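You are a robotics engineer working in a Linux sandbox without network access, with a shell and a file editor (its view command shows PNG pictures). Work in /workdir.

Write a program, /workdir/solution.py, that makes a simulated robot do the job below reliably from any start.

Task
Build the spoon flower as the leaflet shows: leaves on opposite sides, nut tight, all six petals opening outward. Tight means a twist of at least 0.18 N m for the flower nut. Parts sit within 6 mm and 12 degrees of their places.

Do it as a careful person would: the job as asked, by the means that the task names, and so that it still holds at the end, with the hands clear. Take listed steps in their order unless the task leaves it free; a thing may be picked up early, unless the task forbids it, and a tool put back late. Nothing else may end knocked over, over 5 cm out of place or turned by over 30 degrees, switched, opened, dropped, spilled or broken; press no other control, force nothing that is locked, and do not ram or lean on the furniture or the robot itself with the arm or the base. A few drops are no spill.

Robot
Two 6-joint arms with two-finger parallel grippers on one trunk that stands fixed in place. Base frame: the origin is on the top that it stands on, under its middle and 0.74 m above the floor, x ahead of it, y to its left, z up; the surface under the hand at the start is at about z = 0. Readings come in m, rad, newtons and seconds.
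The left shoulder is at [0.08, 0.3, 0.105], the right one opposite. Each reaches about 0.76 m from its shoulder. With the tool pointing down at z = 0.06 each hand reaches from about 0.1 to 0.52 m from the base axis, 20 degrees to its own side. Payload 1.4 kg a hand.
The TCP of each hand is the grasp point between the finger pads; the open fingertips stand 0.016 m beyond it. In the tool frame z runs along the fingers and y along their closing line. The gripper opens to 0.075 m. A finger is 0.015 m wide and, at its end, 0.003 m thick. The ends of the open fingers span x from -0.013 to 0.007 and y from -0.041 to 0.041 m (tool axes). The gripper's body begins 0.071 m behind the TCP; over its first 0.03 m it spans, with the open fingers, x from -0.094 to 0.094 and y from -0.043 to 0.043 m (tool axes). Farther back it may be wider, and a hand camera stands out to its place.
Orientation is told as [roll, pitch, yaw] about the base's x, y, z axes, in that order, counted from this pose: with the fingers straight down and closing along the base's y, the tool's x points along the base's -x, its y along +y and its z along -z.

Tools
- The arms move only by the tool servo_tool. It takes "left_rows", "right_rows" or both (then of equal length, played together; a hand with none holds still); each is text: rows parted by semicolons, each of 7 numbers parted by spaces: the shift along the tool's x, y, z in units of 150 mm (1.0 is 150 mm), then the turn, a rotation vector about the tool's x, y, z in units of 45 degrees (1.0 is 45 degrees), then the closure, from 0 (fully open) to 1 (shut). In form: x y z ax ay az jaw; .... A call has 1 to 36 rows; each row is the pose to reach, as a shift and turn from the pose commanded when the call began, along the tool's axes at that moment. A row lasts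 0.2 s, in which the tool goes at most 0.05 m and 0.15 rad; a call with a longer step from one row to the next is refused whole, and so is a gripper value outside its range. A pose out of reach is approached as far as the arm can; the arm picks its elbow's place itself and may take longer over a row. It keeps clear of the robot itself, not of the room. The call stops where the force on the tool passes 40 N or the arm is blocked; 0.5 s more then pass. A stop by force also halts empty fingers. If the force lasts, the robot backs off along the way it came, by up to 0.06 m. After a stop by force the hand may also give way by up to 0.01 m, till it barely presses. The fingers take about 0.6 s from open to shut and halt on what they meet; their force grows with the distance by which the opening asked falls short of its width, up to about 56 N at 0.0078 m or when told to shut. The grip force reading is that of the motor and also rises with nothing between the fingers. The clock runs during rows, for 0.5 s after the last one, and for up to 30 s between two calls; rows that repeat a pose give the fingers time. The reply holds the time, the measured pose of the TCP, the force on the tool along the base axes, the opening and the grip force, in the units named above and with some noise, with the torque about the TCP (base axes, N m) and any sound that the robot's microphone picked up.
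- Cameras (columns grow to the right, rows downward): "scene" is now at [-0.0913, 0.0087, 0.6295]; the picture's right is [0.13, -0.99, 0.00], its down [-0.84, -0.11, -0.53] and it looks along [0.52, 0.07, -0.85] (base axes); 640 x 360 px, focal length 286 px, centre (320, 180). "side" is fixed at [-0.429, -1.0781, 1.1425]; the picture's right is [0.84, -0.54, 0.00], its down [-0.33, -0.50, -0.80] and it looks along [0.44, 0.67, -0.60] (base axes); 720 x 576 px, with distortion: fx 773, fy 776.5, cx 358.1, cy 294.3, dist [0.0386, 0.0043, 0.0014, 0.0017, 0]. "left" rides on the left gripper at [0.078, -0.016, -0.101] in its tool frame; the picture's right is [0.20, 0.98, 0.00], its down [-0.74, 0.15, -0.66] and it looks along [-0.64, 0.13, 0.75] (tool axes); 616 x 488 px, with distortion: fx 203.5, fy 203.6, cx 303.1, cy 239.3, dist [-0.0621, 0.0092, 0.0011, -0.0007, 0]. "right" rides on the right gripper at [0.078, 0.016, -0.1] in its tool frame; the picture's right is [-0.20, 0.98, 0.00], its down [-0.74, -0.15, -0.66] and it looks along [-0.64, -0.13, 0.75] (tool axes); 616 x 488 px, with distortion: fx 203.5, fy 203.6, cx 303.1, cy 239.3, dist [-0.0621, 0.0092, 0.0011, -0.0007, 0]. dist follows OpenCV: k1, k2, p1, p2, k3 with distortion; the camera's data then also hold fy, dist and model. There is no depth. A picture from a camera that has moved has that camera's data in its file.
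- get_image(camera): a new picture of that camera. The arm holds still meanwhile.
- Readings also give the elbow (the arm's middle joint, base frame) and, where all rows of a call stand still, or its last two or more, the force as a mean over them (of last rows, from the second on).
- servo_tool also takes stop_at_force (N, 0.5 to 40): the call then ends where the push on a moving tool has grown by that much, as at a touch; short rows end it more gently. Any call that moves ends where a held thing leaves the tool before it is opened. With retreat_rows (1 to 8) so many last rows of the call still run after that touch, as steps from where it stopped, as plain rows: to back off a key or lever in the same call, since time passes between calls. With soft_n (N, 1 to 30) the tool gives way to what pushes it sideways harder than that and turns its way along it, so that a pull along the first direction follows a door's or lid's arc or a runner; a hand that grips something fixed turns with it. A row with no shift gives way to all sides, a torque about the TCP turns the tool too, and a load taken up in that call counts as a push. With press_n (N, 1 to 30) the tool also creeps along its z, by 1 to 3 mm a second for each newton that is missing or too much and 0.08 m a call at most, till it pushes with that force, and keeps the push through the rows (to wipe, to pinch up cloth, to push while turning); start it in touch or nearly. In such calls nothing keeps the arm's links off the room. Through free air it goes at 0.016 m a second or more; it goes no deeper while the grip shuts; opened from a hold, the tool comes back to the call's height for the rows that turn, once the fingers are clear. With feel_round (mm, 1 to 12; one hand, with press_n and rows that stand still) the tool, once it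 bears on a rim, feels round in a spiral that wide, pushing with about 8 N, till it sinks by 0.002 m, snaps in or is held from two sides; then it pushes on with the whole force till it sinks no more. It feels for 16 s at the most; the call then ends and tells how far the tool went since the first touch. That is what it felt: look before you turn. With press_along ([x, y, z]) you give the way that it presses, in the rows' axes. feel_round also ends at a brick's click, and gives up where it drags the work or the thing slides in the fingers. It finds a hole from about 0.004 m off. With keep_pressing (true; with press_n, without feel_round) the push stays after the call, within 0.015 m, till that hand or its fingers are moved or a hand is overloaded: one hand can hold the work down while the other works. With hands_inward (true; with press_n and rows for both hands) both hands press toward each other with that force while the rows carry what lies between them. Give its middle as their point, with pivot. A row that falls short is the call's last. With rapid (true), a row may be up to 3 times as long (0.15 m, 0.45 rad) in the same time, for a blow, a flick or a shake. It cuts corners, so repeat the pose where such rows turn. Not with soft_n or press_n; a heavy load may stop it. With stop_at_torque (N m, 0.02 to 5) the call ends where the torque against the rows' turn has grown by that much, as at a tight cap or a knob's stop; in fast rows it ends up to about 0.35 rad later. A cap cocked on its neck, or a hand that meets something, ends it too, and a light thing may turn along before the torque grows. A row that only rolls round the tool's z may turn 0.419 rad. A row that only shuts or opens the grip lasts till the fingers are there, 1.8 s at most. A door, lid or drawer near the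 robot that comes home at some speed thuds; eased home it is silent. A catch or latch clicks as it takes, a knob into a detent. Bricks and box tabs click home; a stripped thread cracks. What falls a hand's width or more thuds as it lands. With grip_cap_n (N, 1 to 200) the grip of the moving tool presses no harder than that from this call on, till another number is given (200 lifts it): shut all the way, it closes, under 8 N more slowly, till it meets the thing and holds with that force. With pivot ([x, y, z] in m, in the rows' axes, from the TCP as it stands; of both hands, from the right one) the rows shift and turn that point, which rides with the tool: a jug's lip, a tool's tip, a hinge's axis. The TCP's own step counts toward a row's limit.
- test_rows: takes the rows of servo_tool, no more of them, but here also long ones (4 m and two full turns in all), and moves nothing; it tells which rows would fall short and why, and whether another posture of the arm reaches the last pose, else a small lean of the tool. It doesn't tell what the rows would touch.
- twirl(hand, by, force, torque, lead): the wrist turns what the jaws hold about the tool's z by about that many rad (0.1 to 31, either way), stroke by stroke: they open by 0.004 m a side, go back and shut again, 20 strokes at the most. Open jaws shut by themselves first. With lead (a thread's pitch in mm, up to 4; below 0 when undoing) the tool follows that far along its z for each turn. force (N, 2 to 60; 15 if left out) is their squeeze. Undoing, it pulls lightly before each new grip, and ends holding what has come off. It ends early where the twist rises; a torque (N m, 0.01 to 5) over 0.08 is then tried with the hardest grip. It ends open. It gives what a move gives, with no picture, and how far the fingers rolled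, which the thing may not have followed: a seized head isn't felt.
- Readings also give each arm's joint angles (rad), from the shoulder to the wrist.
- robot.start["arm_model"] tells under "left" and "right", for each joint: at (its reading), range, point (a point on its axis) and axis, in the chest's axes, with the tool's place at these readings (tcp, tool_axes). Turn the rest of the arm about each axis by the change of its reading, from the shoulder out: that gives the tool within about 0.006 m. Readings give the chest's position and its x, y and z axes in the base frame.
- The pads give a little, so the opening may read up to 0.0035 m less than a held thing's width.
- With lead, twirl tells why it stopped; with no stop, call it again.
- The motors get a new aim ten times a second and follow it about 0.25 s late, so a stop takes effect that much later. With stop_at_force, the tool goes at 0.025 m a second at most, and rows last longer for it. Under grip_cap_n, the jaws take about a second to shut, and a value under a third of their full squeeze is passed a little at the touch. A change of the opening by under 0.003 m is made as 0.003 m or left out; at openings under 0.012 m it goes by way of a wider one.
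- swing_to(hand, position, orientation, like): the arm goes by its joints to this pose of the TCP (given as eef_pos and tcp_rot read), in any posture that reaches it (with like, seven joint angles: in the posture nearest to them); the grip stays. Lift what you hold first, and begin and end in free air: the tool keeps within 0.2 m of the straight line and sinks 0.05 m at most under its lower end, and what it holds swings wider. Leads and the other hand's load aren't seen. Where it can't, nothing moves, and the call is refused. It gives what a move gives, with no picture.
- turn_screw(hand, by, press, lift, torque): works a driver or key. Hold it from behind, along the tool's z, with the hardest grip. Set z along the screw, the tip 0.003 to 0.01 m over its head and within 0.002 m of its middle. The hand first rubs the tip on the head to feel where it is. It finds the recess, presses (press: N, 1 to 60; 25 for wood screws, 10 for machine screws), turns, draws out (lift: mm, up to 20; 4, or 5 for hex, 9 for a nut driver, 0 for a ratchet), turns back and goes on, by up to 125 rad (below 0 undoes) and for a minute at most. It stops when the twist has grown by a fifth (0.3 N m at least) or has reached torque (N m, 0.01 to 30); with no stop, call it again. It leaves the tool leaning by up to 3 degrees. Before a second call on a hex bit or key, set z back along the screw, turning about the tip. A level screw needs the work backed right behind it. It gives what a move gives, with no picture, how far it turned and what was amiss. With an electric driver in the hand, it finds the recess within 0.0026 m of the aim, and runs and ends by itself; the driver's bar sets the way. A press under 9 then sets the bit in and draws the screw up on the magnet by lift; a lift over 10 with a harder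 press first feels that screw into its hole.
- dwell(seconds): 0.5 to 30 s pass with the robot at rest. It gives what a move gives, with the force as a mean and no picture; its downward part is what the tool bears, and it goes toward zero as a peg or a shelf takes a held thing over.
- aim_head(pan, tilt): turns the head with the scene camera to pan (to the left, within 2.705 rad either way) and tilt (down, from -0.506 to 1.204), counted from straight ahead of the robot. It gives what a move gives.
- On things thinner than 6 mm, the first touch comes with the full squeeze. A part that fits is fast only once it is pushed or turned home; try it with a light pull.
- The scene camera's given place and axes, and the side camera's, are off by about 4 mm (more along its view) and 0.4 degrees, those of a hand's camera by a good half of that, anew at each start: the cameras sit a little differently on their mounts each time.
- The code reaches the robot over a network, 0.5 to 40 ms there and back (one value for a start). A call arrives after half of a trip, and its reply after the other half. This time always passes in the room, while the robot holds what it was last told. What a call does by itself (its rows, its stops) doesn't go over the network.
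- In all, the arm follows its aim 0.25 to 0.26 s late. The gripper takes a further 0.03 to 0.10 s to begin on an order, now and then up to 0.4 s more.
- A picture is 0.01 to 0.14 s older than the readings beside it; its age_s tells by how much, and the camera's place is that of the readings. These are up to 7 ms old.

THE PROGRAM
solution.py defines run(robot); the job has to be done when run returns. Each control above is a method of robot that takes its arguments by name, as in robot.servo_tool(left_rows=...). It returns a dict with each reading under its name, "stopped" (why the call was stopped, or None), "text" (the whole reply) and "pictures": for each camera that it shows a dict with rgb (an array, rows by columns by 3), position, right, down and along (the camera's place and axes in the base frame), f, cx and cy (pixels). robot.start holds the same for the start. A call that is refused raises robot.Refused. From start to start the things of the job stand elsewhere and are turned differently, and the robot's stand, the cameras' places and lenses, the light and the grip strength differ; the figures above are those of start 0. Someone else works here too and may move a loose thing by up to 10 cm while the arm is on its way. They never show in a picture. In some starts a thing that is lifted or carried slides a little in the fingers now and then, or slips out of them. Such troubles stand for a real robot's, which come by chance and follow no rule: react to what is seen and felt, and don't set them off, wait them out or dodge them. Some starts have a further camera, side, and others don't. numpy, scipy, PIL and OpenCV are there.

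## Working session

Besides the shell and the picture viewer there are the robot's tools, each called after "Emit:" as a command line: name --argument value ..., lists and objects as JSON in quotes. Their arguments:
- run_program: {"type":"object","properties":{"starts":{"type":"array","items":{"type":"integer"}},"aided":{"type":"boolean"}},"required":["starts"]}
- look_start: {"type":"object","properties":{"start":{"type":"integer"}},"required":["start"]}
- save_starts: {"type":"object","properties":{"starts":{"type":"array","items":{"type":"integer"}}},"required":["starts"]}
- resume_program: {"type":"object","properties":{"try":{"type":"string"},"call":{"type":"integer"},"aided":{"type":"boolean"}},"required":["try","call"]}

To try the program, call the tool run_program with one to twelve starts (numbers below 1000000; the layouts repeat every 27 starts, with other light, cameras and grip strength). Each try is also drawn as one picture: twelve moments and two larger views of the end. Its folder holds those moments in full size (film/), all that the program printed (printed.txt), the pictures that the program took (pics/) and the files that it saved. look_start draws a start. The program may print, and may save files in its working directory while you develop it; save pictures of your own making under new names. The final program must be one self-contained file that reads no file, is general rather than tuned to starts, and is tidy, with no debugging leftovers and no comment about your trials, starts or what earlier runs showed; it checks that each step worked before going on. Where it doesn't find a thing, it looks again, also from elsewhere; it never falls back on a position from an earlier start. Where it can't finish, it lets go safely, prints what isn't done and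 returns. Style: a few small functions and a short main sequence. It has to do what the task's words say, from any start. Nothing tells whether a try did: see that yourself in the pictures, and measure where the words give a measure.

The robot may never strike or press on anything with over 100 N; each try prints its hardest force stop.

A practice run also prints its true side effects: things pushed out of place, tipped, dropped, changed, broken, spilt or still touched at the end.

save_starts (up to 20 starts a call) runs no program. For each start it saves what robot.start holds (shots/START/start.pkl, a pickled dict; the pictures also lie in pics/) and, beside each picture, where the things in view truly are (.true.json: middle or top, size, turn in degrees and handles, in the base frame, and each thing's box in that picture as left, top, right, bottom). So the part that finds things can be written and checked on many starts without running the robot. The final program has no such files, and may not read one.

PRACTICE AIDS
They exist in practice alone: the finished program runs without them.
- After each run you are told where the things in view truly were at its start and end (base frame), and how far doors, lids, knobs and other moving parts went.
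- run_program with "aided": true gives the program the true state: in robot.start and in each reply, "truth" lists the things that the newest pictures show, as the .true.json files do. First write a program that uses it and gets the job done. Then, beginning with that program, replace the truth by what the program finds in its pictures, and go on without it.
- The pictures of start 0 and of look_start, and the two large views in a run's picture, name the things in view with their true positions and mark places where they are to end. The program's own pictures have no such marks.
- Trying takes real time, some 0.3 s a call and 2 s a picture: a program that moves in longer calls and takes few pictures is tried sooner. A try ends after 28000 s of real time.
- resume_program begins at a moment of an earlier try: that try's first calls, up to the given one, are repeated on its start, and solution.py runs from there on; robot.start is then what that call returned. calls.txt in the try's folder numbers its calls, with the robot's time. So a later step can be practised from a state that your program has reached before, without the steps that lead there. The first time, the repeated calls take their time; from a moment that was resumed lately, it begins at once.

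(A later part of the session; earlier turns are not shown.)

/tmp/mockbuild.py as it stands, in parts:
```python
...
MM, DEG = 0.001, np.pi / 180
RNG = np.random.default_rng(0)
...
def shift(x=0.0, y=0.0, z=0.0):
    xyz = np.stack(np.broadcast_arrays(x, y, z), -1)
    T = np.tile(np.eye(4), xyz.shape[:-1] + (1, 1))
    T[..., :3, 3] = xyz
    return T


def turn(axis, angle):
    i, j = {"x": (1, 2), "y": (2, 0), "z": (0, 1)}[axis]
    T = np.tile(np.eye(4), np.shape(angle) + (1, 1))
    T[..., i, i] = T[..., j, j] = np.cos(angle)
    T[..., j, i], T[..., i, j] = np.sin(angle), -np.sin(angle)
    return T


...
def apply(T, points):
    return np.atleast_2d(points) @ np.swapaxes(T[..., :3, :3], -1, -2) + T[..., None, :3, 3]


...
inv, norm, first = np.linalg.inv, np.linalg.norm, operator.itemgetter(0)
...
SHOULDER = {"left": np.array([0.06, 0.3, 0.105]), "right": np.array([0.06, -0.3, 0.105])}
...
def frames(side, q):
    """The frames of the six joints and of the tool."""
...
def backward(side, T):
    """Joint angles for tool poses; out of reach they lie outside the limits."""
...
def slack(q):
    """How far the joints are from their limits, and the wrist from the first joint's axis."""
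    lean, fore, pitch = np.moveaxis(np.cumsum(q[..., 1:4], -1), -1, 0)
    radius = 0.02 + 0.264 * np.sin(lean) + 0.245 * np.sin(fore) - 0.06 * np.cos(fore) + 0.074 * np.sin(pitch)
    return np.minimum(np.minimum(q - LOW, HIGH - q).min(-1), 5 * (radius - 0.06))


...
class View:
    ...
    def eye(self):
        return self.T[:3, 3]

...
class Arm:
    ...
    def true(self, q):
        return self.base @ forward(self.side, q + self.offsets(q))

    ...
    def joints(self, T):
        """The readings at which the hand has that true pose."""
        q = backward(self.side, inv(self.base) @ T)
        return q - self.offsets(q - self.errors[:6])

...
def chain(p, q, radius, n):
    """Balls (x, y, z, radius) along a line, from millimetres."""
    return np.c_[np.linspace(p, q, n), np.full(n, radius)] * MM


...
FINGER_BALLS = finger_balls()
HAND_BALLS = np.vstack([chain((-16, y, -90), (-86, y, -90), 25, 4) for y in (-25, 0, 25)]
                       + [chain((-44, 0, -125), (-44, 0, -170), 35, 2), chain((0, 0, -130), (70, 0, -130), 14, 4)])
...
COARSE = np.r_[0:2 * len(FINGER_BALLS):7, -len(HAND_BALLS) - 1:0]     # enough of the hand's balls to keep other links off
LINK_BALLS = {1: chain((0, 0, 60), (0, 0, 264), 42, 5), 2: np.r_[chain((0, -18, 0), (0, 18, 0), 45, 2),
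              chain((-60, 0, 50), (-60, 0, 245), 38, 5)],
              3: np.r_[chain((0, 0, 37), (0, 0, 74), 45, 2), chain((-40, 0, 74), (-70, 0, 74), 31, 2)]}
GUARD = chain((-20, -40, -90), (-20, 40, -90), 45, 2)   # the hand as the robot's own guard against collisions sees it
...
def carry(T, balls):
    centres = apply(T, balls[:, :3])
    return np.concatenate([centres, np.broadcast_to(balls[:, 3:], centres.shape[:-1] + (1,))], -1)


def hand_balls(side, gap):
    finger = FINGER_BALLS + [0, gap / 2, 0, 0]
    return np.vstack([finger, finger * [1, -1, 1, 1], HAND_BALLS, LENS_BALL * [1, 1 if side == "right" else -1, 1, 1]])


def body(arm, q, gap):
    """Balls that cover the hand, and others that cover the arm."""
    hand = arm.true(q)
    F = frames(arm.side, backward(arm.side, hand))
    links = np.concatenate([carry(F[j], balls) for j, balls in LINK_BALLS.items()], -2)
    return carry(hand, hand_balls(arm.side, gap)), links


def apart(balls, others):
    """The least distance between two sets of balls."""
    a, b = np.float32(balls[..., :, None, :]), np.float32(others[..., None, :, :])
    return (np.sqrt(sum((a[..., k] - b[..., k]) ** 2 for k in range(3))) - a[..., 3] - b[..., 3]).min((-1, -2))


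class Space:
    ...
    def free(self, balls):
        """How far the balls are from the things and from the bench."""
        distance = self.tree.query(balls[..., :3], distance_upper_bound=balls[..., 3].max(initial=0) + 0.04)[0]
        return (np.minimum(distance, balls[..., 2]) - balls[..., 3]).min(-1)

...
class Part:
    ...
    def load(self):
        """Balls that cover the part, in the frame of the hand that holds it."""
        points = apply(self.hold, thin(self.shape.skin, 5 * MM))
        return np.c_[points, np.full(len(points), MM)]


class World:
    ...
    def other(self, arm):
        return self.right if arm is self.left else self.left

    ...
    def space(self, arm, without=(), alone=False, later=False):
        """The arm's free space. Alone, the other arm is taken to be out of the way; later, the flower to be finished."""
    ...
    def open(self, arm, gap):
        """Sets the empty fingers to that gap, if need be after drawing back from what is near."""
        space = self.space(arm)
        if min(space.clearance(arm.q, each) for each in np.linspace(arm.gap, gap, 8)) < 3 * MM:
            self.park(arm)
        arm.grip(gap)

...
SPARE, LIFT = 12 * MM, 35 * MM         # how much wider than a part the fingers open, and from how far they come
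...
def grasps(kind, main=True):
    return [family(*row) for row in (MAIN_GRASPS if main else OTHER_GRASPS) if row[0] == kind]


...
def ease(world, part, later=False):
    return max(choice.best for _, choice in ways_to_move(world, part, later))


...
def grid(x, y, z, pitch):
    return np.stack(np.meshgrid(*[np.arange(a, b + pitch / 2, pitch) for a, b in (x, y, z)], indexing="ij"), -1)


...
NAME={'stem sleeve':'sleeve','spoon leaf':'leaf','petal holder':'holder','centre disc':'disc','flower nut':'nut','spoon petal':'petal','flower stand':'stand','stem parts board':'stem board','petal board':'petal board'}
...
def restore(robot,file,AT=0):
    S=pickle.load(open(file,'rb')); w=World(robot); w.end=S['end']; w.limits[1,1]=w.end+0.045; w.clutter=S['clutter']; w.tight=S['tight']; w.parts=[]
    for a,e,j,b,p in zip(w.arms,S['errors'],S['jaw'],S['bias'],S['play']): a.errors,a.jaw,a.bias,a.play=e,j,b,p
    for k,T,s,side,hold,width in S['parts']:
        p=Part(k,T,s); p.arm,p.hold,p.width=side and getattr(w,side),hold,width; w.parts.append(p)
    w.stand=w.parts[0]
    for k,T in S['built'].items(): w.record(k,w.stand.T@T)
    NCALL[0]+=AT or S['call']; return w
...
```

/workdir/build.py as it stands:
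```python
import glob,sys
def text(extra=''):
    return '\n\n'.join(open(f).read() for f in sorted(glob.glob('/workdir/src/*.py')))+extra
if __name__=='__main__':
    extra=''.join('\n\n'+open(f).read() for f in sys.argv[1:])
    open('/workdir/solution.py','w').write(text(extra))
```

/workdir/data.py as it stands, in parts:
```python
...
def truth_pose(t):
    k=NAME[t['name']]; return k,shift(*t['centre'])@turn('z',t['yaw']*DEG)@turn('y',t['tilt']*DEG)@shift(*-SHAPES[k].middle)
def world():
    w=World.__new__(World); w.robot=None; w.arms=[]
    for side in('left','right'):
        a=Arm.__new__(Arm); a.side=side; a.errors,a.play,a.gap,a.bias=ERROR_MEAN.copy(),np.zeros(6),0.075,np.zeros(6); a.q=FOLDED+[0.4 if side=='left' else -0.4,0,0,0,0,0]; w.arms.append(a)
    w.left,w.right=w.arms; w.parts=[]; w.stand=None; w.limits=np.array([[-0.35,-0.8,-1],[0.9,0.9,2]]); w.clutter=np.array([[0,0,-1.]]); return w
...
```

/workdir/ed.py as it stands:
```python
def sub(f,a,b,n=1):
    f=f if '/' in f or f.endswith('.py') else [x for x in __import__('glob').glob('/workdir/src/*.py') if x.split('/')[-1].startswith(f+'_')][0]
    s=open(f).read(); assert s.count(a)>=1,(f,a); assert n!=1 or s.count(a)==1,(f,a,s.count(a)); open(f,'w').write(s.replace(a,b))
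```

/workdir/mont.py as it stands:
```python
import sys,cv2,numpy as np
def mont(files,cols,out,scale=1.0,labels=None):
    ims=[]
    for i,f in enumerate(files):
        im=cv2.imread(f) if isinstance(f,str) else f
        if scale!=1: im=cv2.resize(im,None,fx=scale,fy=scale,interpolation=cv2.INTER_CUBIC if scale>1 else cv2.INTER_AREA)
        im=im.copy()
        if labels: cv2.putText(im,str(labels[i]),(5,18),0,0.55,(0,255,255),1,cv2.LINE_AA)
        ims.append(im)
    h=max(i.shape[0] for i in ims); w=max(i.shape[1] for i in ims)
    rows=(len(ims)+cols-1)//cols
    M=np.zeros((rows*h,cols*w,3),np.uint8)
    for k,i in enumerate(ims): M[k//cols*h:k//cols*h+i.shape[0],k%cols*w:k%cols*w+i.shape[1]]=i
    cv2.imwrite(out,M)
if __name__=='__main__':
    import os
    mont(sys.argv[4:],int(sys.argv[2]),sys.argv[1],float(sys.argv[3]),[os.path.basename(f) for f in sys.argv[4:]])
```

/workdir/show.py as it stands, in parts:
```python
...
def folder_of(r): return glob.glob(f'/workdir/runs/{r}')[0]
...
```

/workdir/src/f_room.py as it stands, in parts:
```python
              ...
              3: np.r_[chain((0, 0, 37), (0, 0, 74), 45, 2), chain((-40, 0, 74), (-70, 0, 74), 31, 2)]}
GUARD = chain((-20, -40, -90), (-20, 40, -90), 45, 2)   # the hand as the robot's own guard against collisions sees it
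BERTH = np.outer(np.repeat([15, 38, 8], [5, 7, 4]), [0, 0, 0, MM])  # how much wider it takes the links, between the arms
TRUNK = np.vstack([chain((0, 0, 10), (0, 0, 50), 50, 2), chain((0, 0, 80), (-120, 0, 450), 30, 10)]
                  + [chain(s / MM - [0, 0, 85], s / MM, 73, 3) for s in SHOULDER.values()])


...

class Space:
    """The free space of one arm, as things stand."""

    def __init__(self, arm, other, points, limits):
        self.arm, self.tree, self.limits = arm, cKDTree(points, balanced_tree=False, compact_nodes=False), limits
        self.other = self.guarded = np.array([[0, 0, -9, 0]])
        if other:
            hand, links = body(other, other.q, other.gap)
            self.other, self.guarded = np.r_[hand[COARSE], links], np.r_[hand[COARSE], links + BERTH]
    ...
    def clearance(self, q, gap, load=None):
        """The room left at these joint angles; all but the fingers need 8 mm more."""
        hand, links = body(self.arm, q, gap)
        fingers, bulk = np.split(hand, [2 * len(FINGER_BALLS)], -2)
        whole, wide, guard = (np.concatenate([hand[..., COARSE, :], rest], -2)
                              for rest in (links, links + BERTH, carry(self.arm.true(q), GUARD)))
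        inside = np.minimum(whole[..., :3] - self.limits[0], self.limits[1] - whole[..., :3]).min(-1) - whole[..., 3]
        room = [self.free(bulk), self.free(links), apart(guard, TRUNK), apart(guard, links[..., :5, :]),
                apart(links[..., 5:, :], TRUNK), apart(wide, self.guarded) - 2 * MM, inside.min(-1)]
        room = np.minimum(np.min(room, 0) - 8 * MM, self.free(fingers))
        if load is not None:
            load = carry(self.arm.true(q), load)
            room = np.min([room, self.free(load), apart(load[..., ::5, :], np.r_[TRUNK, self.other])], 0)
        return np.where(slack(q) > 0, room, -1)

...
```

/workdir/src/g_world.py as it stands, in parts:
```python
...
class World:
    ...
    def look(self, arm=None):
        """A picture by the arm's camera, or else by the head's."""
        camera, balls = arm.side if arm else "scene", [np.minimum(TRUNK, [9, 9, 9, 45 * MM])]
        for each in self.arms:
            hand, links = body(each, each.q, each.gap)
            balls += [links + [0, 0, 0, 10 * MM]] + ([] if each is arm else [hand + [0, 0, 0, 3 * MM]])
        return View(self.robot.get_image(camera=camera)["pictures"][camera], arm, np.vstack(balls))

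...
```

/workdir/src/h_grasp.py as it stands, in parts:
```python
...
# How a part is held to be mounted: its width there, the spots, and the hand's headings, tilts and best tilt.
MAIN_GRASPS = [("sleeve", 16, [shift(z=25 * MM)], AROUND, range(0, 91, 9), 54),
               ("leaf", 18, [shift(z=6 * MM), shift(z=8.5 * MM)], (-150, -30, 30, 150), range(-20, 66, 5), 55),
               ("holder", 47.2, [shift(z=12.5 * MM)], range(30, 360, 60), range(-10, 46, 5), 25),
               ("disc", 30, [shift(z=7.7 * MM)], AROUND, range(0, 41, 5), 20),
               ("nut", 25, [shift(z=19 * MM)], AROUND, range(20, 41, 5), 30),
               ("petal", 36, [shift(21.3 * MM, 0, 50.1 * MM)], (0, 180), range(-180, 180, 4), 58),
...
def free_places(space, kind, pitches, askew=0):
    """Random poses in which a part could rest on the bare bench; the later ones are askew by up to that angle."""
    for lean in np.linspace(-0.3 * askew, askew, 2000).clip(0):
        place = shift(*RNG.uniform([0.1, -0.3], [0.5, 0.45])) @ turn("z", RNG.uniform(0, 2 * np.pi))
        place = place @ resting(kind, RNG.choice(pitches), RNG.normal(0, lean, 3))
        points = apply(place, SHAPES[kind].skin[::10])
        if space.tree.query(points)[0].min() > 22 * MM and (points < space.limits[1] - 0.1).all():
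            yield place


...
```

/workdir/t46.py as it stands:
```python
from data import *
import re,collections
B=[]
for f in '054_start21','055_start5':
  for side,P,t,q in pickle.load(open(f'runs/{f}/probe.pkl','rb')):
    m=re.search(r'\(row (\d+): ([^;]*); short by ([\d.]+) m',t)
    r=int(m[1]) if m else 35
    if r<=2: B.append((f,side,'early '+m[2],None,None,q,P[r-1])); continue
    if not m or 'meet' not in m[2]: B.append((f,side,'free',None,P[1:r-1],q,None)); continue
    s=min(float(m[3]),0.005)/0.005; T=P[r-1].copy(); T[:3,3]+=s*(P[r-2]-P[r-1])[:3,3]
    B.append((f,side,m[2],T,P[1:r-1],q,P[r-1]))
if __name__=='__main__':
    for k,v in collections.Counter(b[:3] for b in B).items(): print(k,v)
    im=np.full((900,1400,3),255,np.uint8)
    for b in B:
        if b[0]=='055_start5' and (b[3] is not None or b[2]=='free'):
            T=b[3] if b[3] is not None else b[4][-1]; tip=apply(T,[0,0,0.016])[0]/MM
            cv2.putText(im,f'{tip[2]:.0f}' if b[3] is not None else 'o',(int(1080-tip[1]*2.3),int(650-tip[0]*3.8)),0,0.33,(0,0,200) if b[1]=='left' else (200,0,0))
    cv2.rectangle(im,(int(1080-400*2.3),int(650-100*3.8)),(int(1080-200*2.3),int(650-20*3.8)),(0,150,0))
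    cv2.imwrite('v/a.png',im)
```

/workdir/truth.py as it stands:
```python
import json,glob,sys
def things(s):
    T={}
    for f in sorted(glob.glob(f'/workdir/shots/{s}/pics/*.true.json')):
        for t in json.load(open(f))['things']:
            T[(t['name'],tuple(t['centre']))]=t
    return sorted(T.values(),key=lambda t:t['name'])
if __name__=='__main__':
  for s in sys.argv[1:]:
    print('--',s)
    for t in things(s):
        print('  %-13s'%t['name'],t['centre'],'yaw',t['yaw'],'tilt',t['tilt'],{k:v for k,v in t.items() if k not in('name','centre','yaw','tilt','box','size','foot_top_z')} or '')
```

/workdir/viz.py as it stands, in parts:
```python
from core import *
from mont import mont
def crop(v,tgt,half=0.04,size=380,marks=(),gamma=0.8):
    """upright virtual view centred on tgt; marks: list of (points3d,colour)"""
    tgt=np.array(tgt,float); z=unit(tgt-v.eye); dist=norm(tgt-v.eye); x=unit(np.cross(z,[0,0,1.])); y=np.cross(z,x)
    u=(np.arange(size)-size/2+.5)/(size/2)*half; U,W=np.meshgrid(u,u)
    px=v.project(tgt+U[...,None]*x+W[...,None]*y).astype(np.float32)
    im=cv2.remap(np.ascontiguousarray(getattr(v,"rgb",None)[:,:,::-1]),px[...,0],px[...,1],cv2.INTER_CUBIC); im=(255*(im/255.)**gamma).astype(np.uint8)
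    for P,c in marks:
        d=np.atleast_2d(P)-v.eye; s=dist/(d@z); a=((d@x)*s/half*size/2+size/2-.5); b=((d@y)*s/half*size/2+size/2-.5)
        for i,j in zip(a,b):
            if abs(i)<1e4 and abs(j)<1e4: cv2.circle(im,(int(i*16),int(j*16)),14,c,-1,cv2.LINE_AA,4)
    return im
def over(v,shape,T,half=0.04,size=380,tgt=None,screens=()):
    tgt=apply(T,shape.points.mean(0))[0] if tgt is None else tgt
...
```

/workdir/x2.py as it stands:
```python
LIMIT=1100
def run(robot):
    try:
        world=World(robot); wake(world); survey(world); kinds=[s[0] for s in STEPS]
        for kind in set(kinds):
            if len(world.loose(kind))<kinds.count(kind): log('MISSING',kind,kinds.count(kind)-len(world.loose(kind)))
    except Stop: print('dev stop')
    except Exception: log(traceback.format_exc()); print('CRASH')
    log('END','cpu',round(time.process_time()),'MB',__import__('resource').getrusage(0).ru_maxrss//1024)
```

View /workdir/v/a.png

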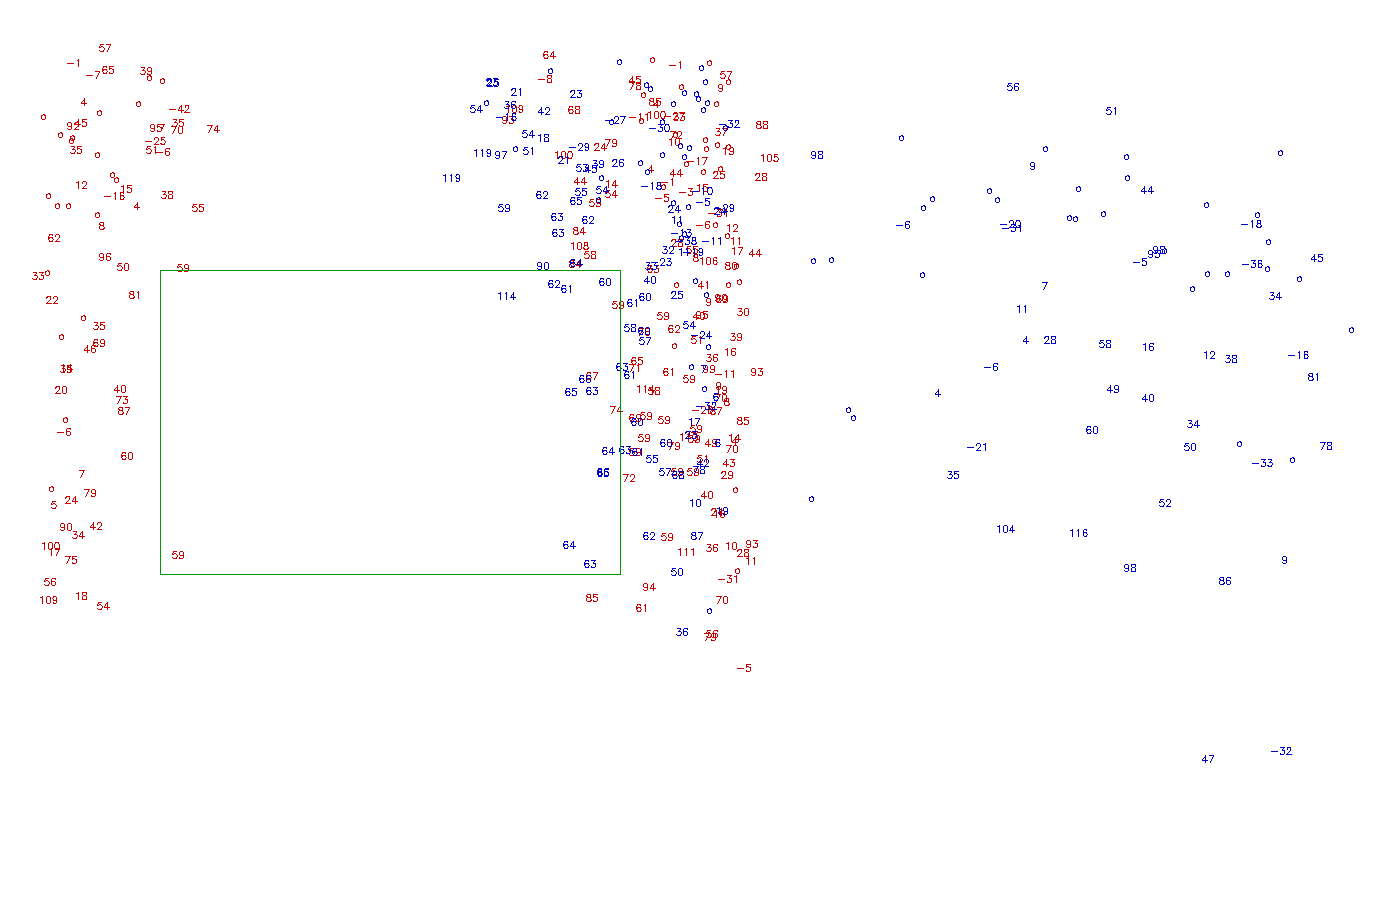

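```bash
cd /workdir; export OMP_NUM_THREADS=1; cat > t47.py <<'EOF'
from t46 import *
from scipy.optimize import least_squares
def seg(P,a,b):
    d=b-a; t=np.clip(((P-a)*d).sum(-1)/(d*d).sum(-1),0,1); return norm(P-a-t[...,None]*d,axis=-1)
E=[b for b in B if b[3] is not None]; T=np.array([b[3] for b in E]); left=np.array([b[1]=='left' for b in E]); other=np.array(['other' in b[2] for b in E])
F=np.array([frames(b[1],backward(b[1],b[3])) for b in E]); FO=np.array([frames('left',b[5][0]) if b[1]=='right' else frames('right',b[5][1]) for b in E])
H0=np.array([hand_balls(b[1],0.028)[COARSE] for b in E]); nf=len(COARSE)-len(HAND_BALLS)-1
names='x0 x1 y z r up hx hy hz post ptop foot ftop pole oup lens link'.split()
def parts(x):
    p=dict(zip(names,x*MM)); root=np.array([[a,s*(0.014+p['y']),p['z'],p['r']] for a in np.linspace(p['x0'],p['x1'],3) for s in(1,-1)])
    H=np.concatenate([H0,np.broadcast_to(root,(len(E),6,4))],1); H[:,len(COARSE)-1,3]+=p['lens']; P=apply(T,np.zeros(3))+H[...,:3]@np.swapaxes(T[:,:3,:3],1,2); r=H[...,3]
    z=np.zeros(3); A=lambda *a:np.array(a)
    up=seg((P-F[:,1,None,:3,3])@F[:,1,:3,:3],z,A(0,0,.264))-p['up']-r
    oup=seg((P-FO[:,1,None,:3,3])@FO[:,1,:3,:3],z,A(0,0,.264))-p['oup']-r
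    Q=abs(P)-[.06,.3,0]; box=norm((abs(Q)-[p['hx'],p['hy'],p['hz']]).clip(0),axis=-1)-r
    post=seg(Q,z,A(0,0,p['ptop']))-p['post']-r
    foot=norm(np.stack([norm(P[...,:2],axis=-1)-p['foot'],P[...,2]-p['ftop']],-1).clip(0),axis=-1)-r
    pole=seg(P,A(0,0,.08),A(-.12,0,.45))-p['pole']-r
    L=np.concatenate([carry(F[:,j],LINK_BALLS[j]) for j in(2,3)],1); link=(seg(L[...,:3],A(0,0,.08),A(-.12,0,.45))-p['pole']-L[...,3]-p['link']).min(1)[:,None]+0*r
    return np.stack([up,oup,box,post,foot,pole,link],-1)/MM
best=None
for t in range(5):
    x=np.array([-60,-10,15,-65,22,36,48,104,58,45,100,55,55,30,40,0,0.])+RNG.normal(0,4,len(names))*(t>0); x0=x.copy()
    s=least_squares(lambda x:np.r_[parts(x).min((1,2)),(x-x0)*0.1],x,loss='soft_l1',f_scale=2,max_nfev=25)
    if best is None or s.cost<best.cost: best=s
p=parts(best.x); r=p.min((1,2)); print(dict(zip(names,best.x.round().tolist()))); k=p.reshape(len(p),-1).argmin(1)%7
for j,n in enumerate('up oup box post foot pole link'.split()):
    if (k==j).any(): print(n,(k==j).sum(),other[k==j].sum(),np.percentile(r[k==j],[0,5,25,50,75,95,99,100]).round(1))
for i in np.argsort(-r)[:8]: print(round(r[i]),E[i][1],E[i][2][-10:],(T[i,:3,3]/MM).round(),(backward(E[i][1],T[i])/DEG).round(),p[i].min(0).round())
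EOF
timeout 550 python3 t47.py | tail -25
```

```text
{'x0': -84.0, 'x1': 11.0, 'y': 28.0, 'z': -49.0, 'r': 2.0, 'up': 43.0, 'hx': 47.0, 'hy': 113.0, 'hz': 58.0, 'post': 6.0, 'ptop': 74.0, 'foot': 56.0, 'ftop': 52.0, 'pole': 21.0, 'oup': 44.0, 'lens': -10.0, 'link': 1.0}
up 466 0 [-12.2  -7.9  -2.8   0.1   2.9   7.   11.3  17.1]
oup 87 69 [-11.   -8.   -2.7   0.3   3.1  10.1  16.4  28.6]
box 387 24 [-24.3  -6.9  -2.9  -1.7   1.    6.    9.1  21.8]
post 1 0 [-0.2 -0.2 -0.2 -0.2 -0.2 -0.2 -0.2 -0.2]
foot 24 0 [-5.  -4.4 -1.8 -1.1  0.5  5.8  6.4  6.5]
pole 19 0 [-8.6 -6.2 -3.5 -0.4  4.9  7.1  7.3  7.3]
link 6 0 [-7.4 -6.3 -2.2  0.6  1.   2.1  2.4  2.4]
29 right  other arm [148. 206.  69.] [87. 41. 65. 51. 33. 49.] [212.  29.  32.  79.  92. 109.  89.]
22 right  other arm [134. 213.  66.] [87. 41. 66. 50. 29. 56.] [213.  25.  22.  70. 107. 116.  89.]
17 left bot's body [152. 224.  32.] [-41. -30. 147.  59.  10.  43.] [ 17. 389.  21.  73. 140. 168. 219.]
15 left bot's body [ 86. 411.  95.] [ 99. -39. 137.  75.  26.  49.] [ 15. 558.  19.  90. 266. 276. 135.]
14 left bot's body [187. 270.  37.] [-22. -36. 149.  56.   3.  39.] [ 14. 438.  34.  75. 204. 231. 260.]
14 right  other arm [151. 247.  18.] [ 75.  61.  39.  63. -32. -59.] [200.  14.  17.  67. 186. 215.  91.]
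14 right  other arm [156. 205.  28.] [ 78.  47.  61.  50. -10. -23.] [197.  14.  20.  64. 120. 147. 103.]
13 left bot's body [135. 188.  85.] [-34. -49. 144.  65.  30.  55.] [ 13. 403.  19.  72. 155. 165. 240.]
```

```bash
cd /workdir; export OMP_NUM_THREADS=1; cp -r src old/src_v9; cat > e1.py <<'EOF'
from ed import *
sub('f','''GUARD = chain((-20, -40, -90), (-20, 40, -90), 45, 2)   # the hand as the robot's own guard against collisions sees it
BERTH = np.outer(np.repeat([15, 38, 8], [5, 7, 4]), [0, 0, 0, MM])  # how much wider it takes the links, between the arms
TRUNK = np.vstack([chain((0, 0, 10), (0, 0, 50), 50, 2), chain((0, 0, 80), (-120, 0, 450), 30, 10)]
                  + [chain(s / MM - [0, 0, 85], s / MM, 73, 3) for s in SHOULDER.values()])
''','''TRUNK = np.vstack([chain((0, 0, 0), (0, 0, 30), 57, 2), chain((0, 0, 80), (-120, 0, 450), 26, 12),
                   chain((75, -300, 105), (75, 300, 105), 48, 2)])
# The robot's own guard against collisions takes some pieces to be larger than they are.
KNUCKLES = chain((-84, 28, -49), (11, 28, -49), 2, 4)
UPPER_ARM = chain((0, 0, 0), (0, 0, 264), 43, 9)
BERTH = np.outer(np.repeat([15, 38, 8], [5, 7, 4]), [0, 0, 0, MM])      # added to the links, between the arms
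FOOT = np.array([0.047, 0.113, 0.058])                                  # half the box around each arm's foot
''')
sub('f','''class Space:''','''def off_feet(balls):
    """The least distance of the balls from the arms' feet."""
    beyond = abs(abs(balls[..., :3]) - SHOULDER["left"] * [1, 1, 0]) - FOOT
    return (norm(beyond.clip(0), axis=-1) - balls[..., 3]).min(-1)


def guard_room(side, q, gap):
    """How far the hand is from where the guard would stop it at the trunk, the feet or its own upper arm."""
    F, knuckles, hand = frames(side, q), KNUCKLES + [0, gap / 2, 0, 0], hand_balls(side, gap)[COARSE]
    hand[-1, 3] -= 10 * MM
    hand = carry(F[-1], np.r_[hand, knuckles, knuckles * [1, -1, 1, 1]])
    return np.min([apart(hand, TRUNK), apart(hand, carry(F[1], UPPER_ARM)), off_feet(hand)], 0)


class Space:''')
sub('f','''        whole, wide, guard = (np.concatenate([hand[..., COARSE, :], rest], -2)
                              for rest in (links, links + BERTH, carry(self.arm.true(q), GUARD)))
''','''        whole, wide = (np.concatenate([hand[..., COARSE, :], rest], -2) for rest in (links, links + BERTH))
''')
sub('f','''apart(guard, TRUNK), apart(guard, links[..., :5, :]),
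                apart(links[..., 5:, :], TRUNK), apart''','''guard_room(self.arm.side, q, gap) + 2 * MM, apart(links[..., 5:, :], TRUNK),
                apart''')
sub('f','''room = np.min([room, self.free(load), apart(load[..., ::5, :], np.r_[TRUNK, self.other])], 0)''','''room = np.min([room, self.free(load), off_feet(load), apart(load[..., ::5, :], np.r_[TRUNK, self.other])], 0)''')
sub('g','''[np.minimum(TRUNK, [9, 9, 9, 45 * MM])]''','''[np.r_[np.minimum(TRUNK, [9, 9, 9, 45 * MM]), POSTS]]''')
sub('f','''# The robot's own guard''','''POSTS = np.vstack([chain((60, y, 20), (60, y, 105), 45, 3) for y in (-300, 300)])
# The robot's own guard''')
sub('h','AROUND, range(0, 91, 9), 54)','AROUND, range(-36, 91, 9), 54)')
sub('h','(-150, -30, 30, 150), range(-20, 66, 5), 55)','(-150, -30, 30, 150), range(-55, 66, 5), 55)')
sub('h','range(30, 360, 60), range(-10, 46, 5), 25)','range(30, 360, 60), range(-35, 46, 5), 25)')
sub('h','AROUND, range(0, 41, 5), 20)','AROUND, range(-32, 41, 6), 20)')
sub('h','AROUND, range(20, 41, 5), 30)','AROUND, range(-36, 43, 6), 30)')
sub('h','''space.tree.query(points)[0].min() > 22 * MM and''','''min(space.tree.query(points)[0].min(), off_feet(points @ np.eye(3, 4))) > 22 * MM and''')
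EOF
python3 e1.py; cat > t40.py <<'EOF'
"""ease of all parts in dumps or (by truth) in layouts"""
from show import *
from truth import things
def comps(sp,q,gap):
    hand, links = body(sp.arm, q, gap)
    fingers, bulk = np.split(hand, [2 * len(FINGER_BALLS)], -2)
    whole= np.concatenate([hand[..., COARSE, :], links], -2) 
    inside = np.minimum(whole[..., :3] - sp.limits[0], sp.limits[1] - whole[..., :3]).min(-1) - whole[..., 3]
    return np.stack([sp.free(bulk)-8*MM, sp.free(links)-8*MM, guard_room(sp.arm.side,q,gap)-6*MM, apart(links[..., 5:, :], TRUNK)-8*MM, inside.min(-1)-8*MM, sp.free(fingers),(slack(q)/DEG-2)*.4*MM],-1)
def why(w,p,n=2,later=False):
    for arm in w.arms:
        sp=w.space(arm,[p],alone=True,later=later)
        for ch in grasps(p.kind)+grasps(p.kind,False):
            P=p.T@ch.poses; C=np.min([comps(sp,arm.joints(shift(z=l)@P),ch.width+SPARE) for l in (0,LIFT/3,LIFT)],0)
            for i in np.argsort(-C.min(1))[:n]:
                if C[i].min()>-0.02: print('   ',arm.side,ch.width,'bulk links guard linkT inside fing slack',(C[i]/MM).clip(-99,99).round(),'tilt',round(np.arccos(-P[i,2,2])/DEG),'q',(arm.joints(P[i])/DEG).round())
def layout(s):
    """world from the truth alone"""
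    w=world(); w.built={}; T=list(things(s)); st=[t for t in T if t['name']=='flower stand'][0]; w.end=st['centre'][1]+0.305; w.limits[1,1]=w.end+0.045; w.tight=False
    for f in glob.glob(f'runs/05[02]_start*/survey0.pkl'):
        if int(f.split('start')[1].split('/')[0])%27==s: T+=pickle.load(open(f,'rb'))['truth']
    w.stand=Part('stand',shift(*st['centre'][:2])@turn('z',-np.pi/2)); w.parts=[w.stand]
    for n,k in ('stem parts board','stem board'),('petal board','petal board'):
        t=[t for t in T if t['name']==n]
        w.parts.append(Part(k,shift(*t[0]['centre'][:2])@turn('z',t[0]['yaw']*DEG) if t else shift(-1,0,0)))
    for t in T:
        if t['name'] in NAME and all(norm(p.middle-t['centre'])>0.006 for p in w.parts): k,P=truth_pose(t); w.parts.append(Part(k,shift(z=MM)@P))
    x,y=st['centre'][:2]; w.clutter=np.vstack([grid((x+0.2+z*0.35,x+0.2+z*0.35),(y-0.21,y+0.21),(z,z),0.006).reshape(-1,3) for z in np.arange(0,0.265,0.006)]); return w
if __name__=='__main__':
    for r in sys.argv[1:]:
        w=restore(pickle.load(open(folder_of(r)+'/survey0.pkl','rb'))) if '_' in r else layout(int(r)); E=[ease(w,p) for p in w.parts[3:]]; print(r,(np.array(E)/MM).round(),flush=True)
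        for p,e in zip(w.parts[3:],E):
            if e<-0.008: print('  ',p.kind,(p.middle/MM).round(),round(e/MM) if e>-1 else None); why(w,p)
EOF
timeout 550 python3 t40.py 052_start48 052_start49 052_start28 $(seq 0 26)
```

```text
052_start48 [  4.   4.  -2.   4.   0. -inf   4.   3.   2.   4.   4.  -2.   2.   4.]
   petal [463. 421.   3.] None
    left 0.036000000000000004 bulk links guard linkT inside fing slack [-8.  3. 99. 99. 99.  3. 20.] tilt 26 q [ 16.  21. 105.  29.  -3.  -7.]
    left 0.036000000000000004 bulk links guard linkT inside fing slack [ -9. -10.  99.  99.  99.   3.  17.] tilt 22 q [16. 24. 99. 35. -3. -7.]
    left 0.006 bulk links guard linkT inside fing slack [-11. -11.  99.  99.  99.  -1.  25.] tilt 40 q [ 16.  21. 111.   8.  -5.  -6.]
    left 0.006 bulk links guard linkT inside fing slack [-17.  -4.  99.  99.  99.   5.  24.] tilt 34 q [ 16.  23. 105.  19.  -4.  -6.]
    left 0.039 bulk links guard linkT inside fing slack [-3.  1. 99. 99. 99.  2. 18.] tilt 25 q [ 15.  22. 103.  33. -11. -31.]
    left 0.039 bulk links guard linkT inside fing slack [ 7. -6. 99. 99. 99.  2. 21.] tilt 31 q [ 13.  19. 110.  25. -14. -32.]
052_start49 [ 4.  2.  4.  4.  4.  4. -3.  3.  4.  4.  4.  4.  2.  4.]
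052_start28 [ 4.  4.  2.  3.  1. -7.  3.  3.  4.  4.  4.  2.  4.]Traceback (most recent call last):
  File "/workdir/t40.py", line 31, in <module>
    w=restore(pickle.load(open(folder_of(r)+'/survey0.pkl','rb'))) if '_' in r else layout(int(r)); E=[ease(w,p) for p in w.parts[3:]]; print(r,(np.array(E)/MM).round(),flush=True)
                                                                                    ~~~~~~^^^^^^^^
  File "/workdir/t40.py", line 19, in layout
    w=world(); w.built={}; T=list(things(s)); st=[t for t in T if t['name']=='flower stand'][0]; w.end=st['centre'][1]+0.305; w.limits[1,1]=w.end+0.045; w.tight=False
                                                 ~~~~~~~~~~~~~~~~~~~~~~~~~~~~~~~~~~~~~~~~~~~^^^
IndexError: list index out of range
```

```bash
cd /workdir; export OMP_NUM_THREADS=1; python3 - <<'EOF'
import json,glob,pickle
from truth import things
d=json.load(open('shots/0/pics/000_scene.true.json')); print({k:(v if k!='things' else v[0]) for k,v in d.items()})
for s in range(27):
    n=[t['name'] for t in things(s)]; print(s,'flower stand' in n,'stem parts board' in n,'petal board' in n, len([f for f in glob.glob('runs/*/survey*.pkl') if int(f.split('start')[1].split('/')[0])%27==s]),end=' | ')
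EOF
```

```text
{'time_s': 0.0, 'things': {'name': 'stem sleeve', 'centre': [0.497, -0.215, 0.018], 'size': [0.016, 0.016, 0.036], 'yaw': -169.0, 'tilt': 0, 'foot_top_z': [0.0, 0.036], 'box': [417, 119, 427, 132]}}
0 False False True 0 | 1 False False False 2 | 2 False False False 3 | 3 False False True 1 | 4 False False False 1 | 5 False False True 3 | 6 False False True 1 | 7 False True False 2 | 8 False False False 1 | 9 False False True 1 | 10 False False True 0 | 11 False False False 2 | 12 False False True 0 | 13 False False True 2 | 14 False False True 1 | 15 False False True 0 | 16 False False True 0 | 17 False False True 1 | 18 False False False 0 | 19 False False True 1 | 20 False False False 0 | 21 False False False 1 | 22 False False False 2 | 23 False False True 0 | 24 False False True 1 | 25 False False True 4 | 26 False False False 0 | 
```

```bash
cd /workdir; sed -i 's/^LIMIT=1100/LIMIT=2000/' x2.py; python3 build.py dev2.py x2.py; : > /tmp/mem.txt
```

```text
(no output)
```

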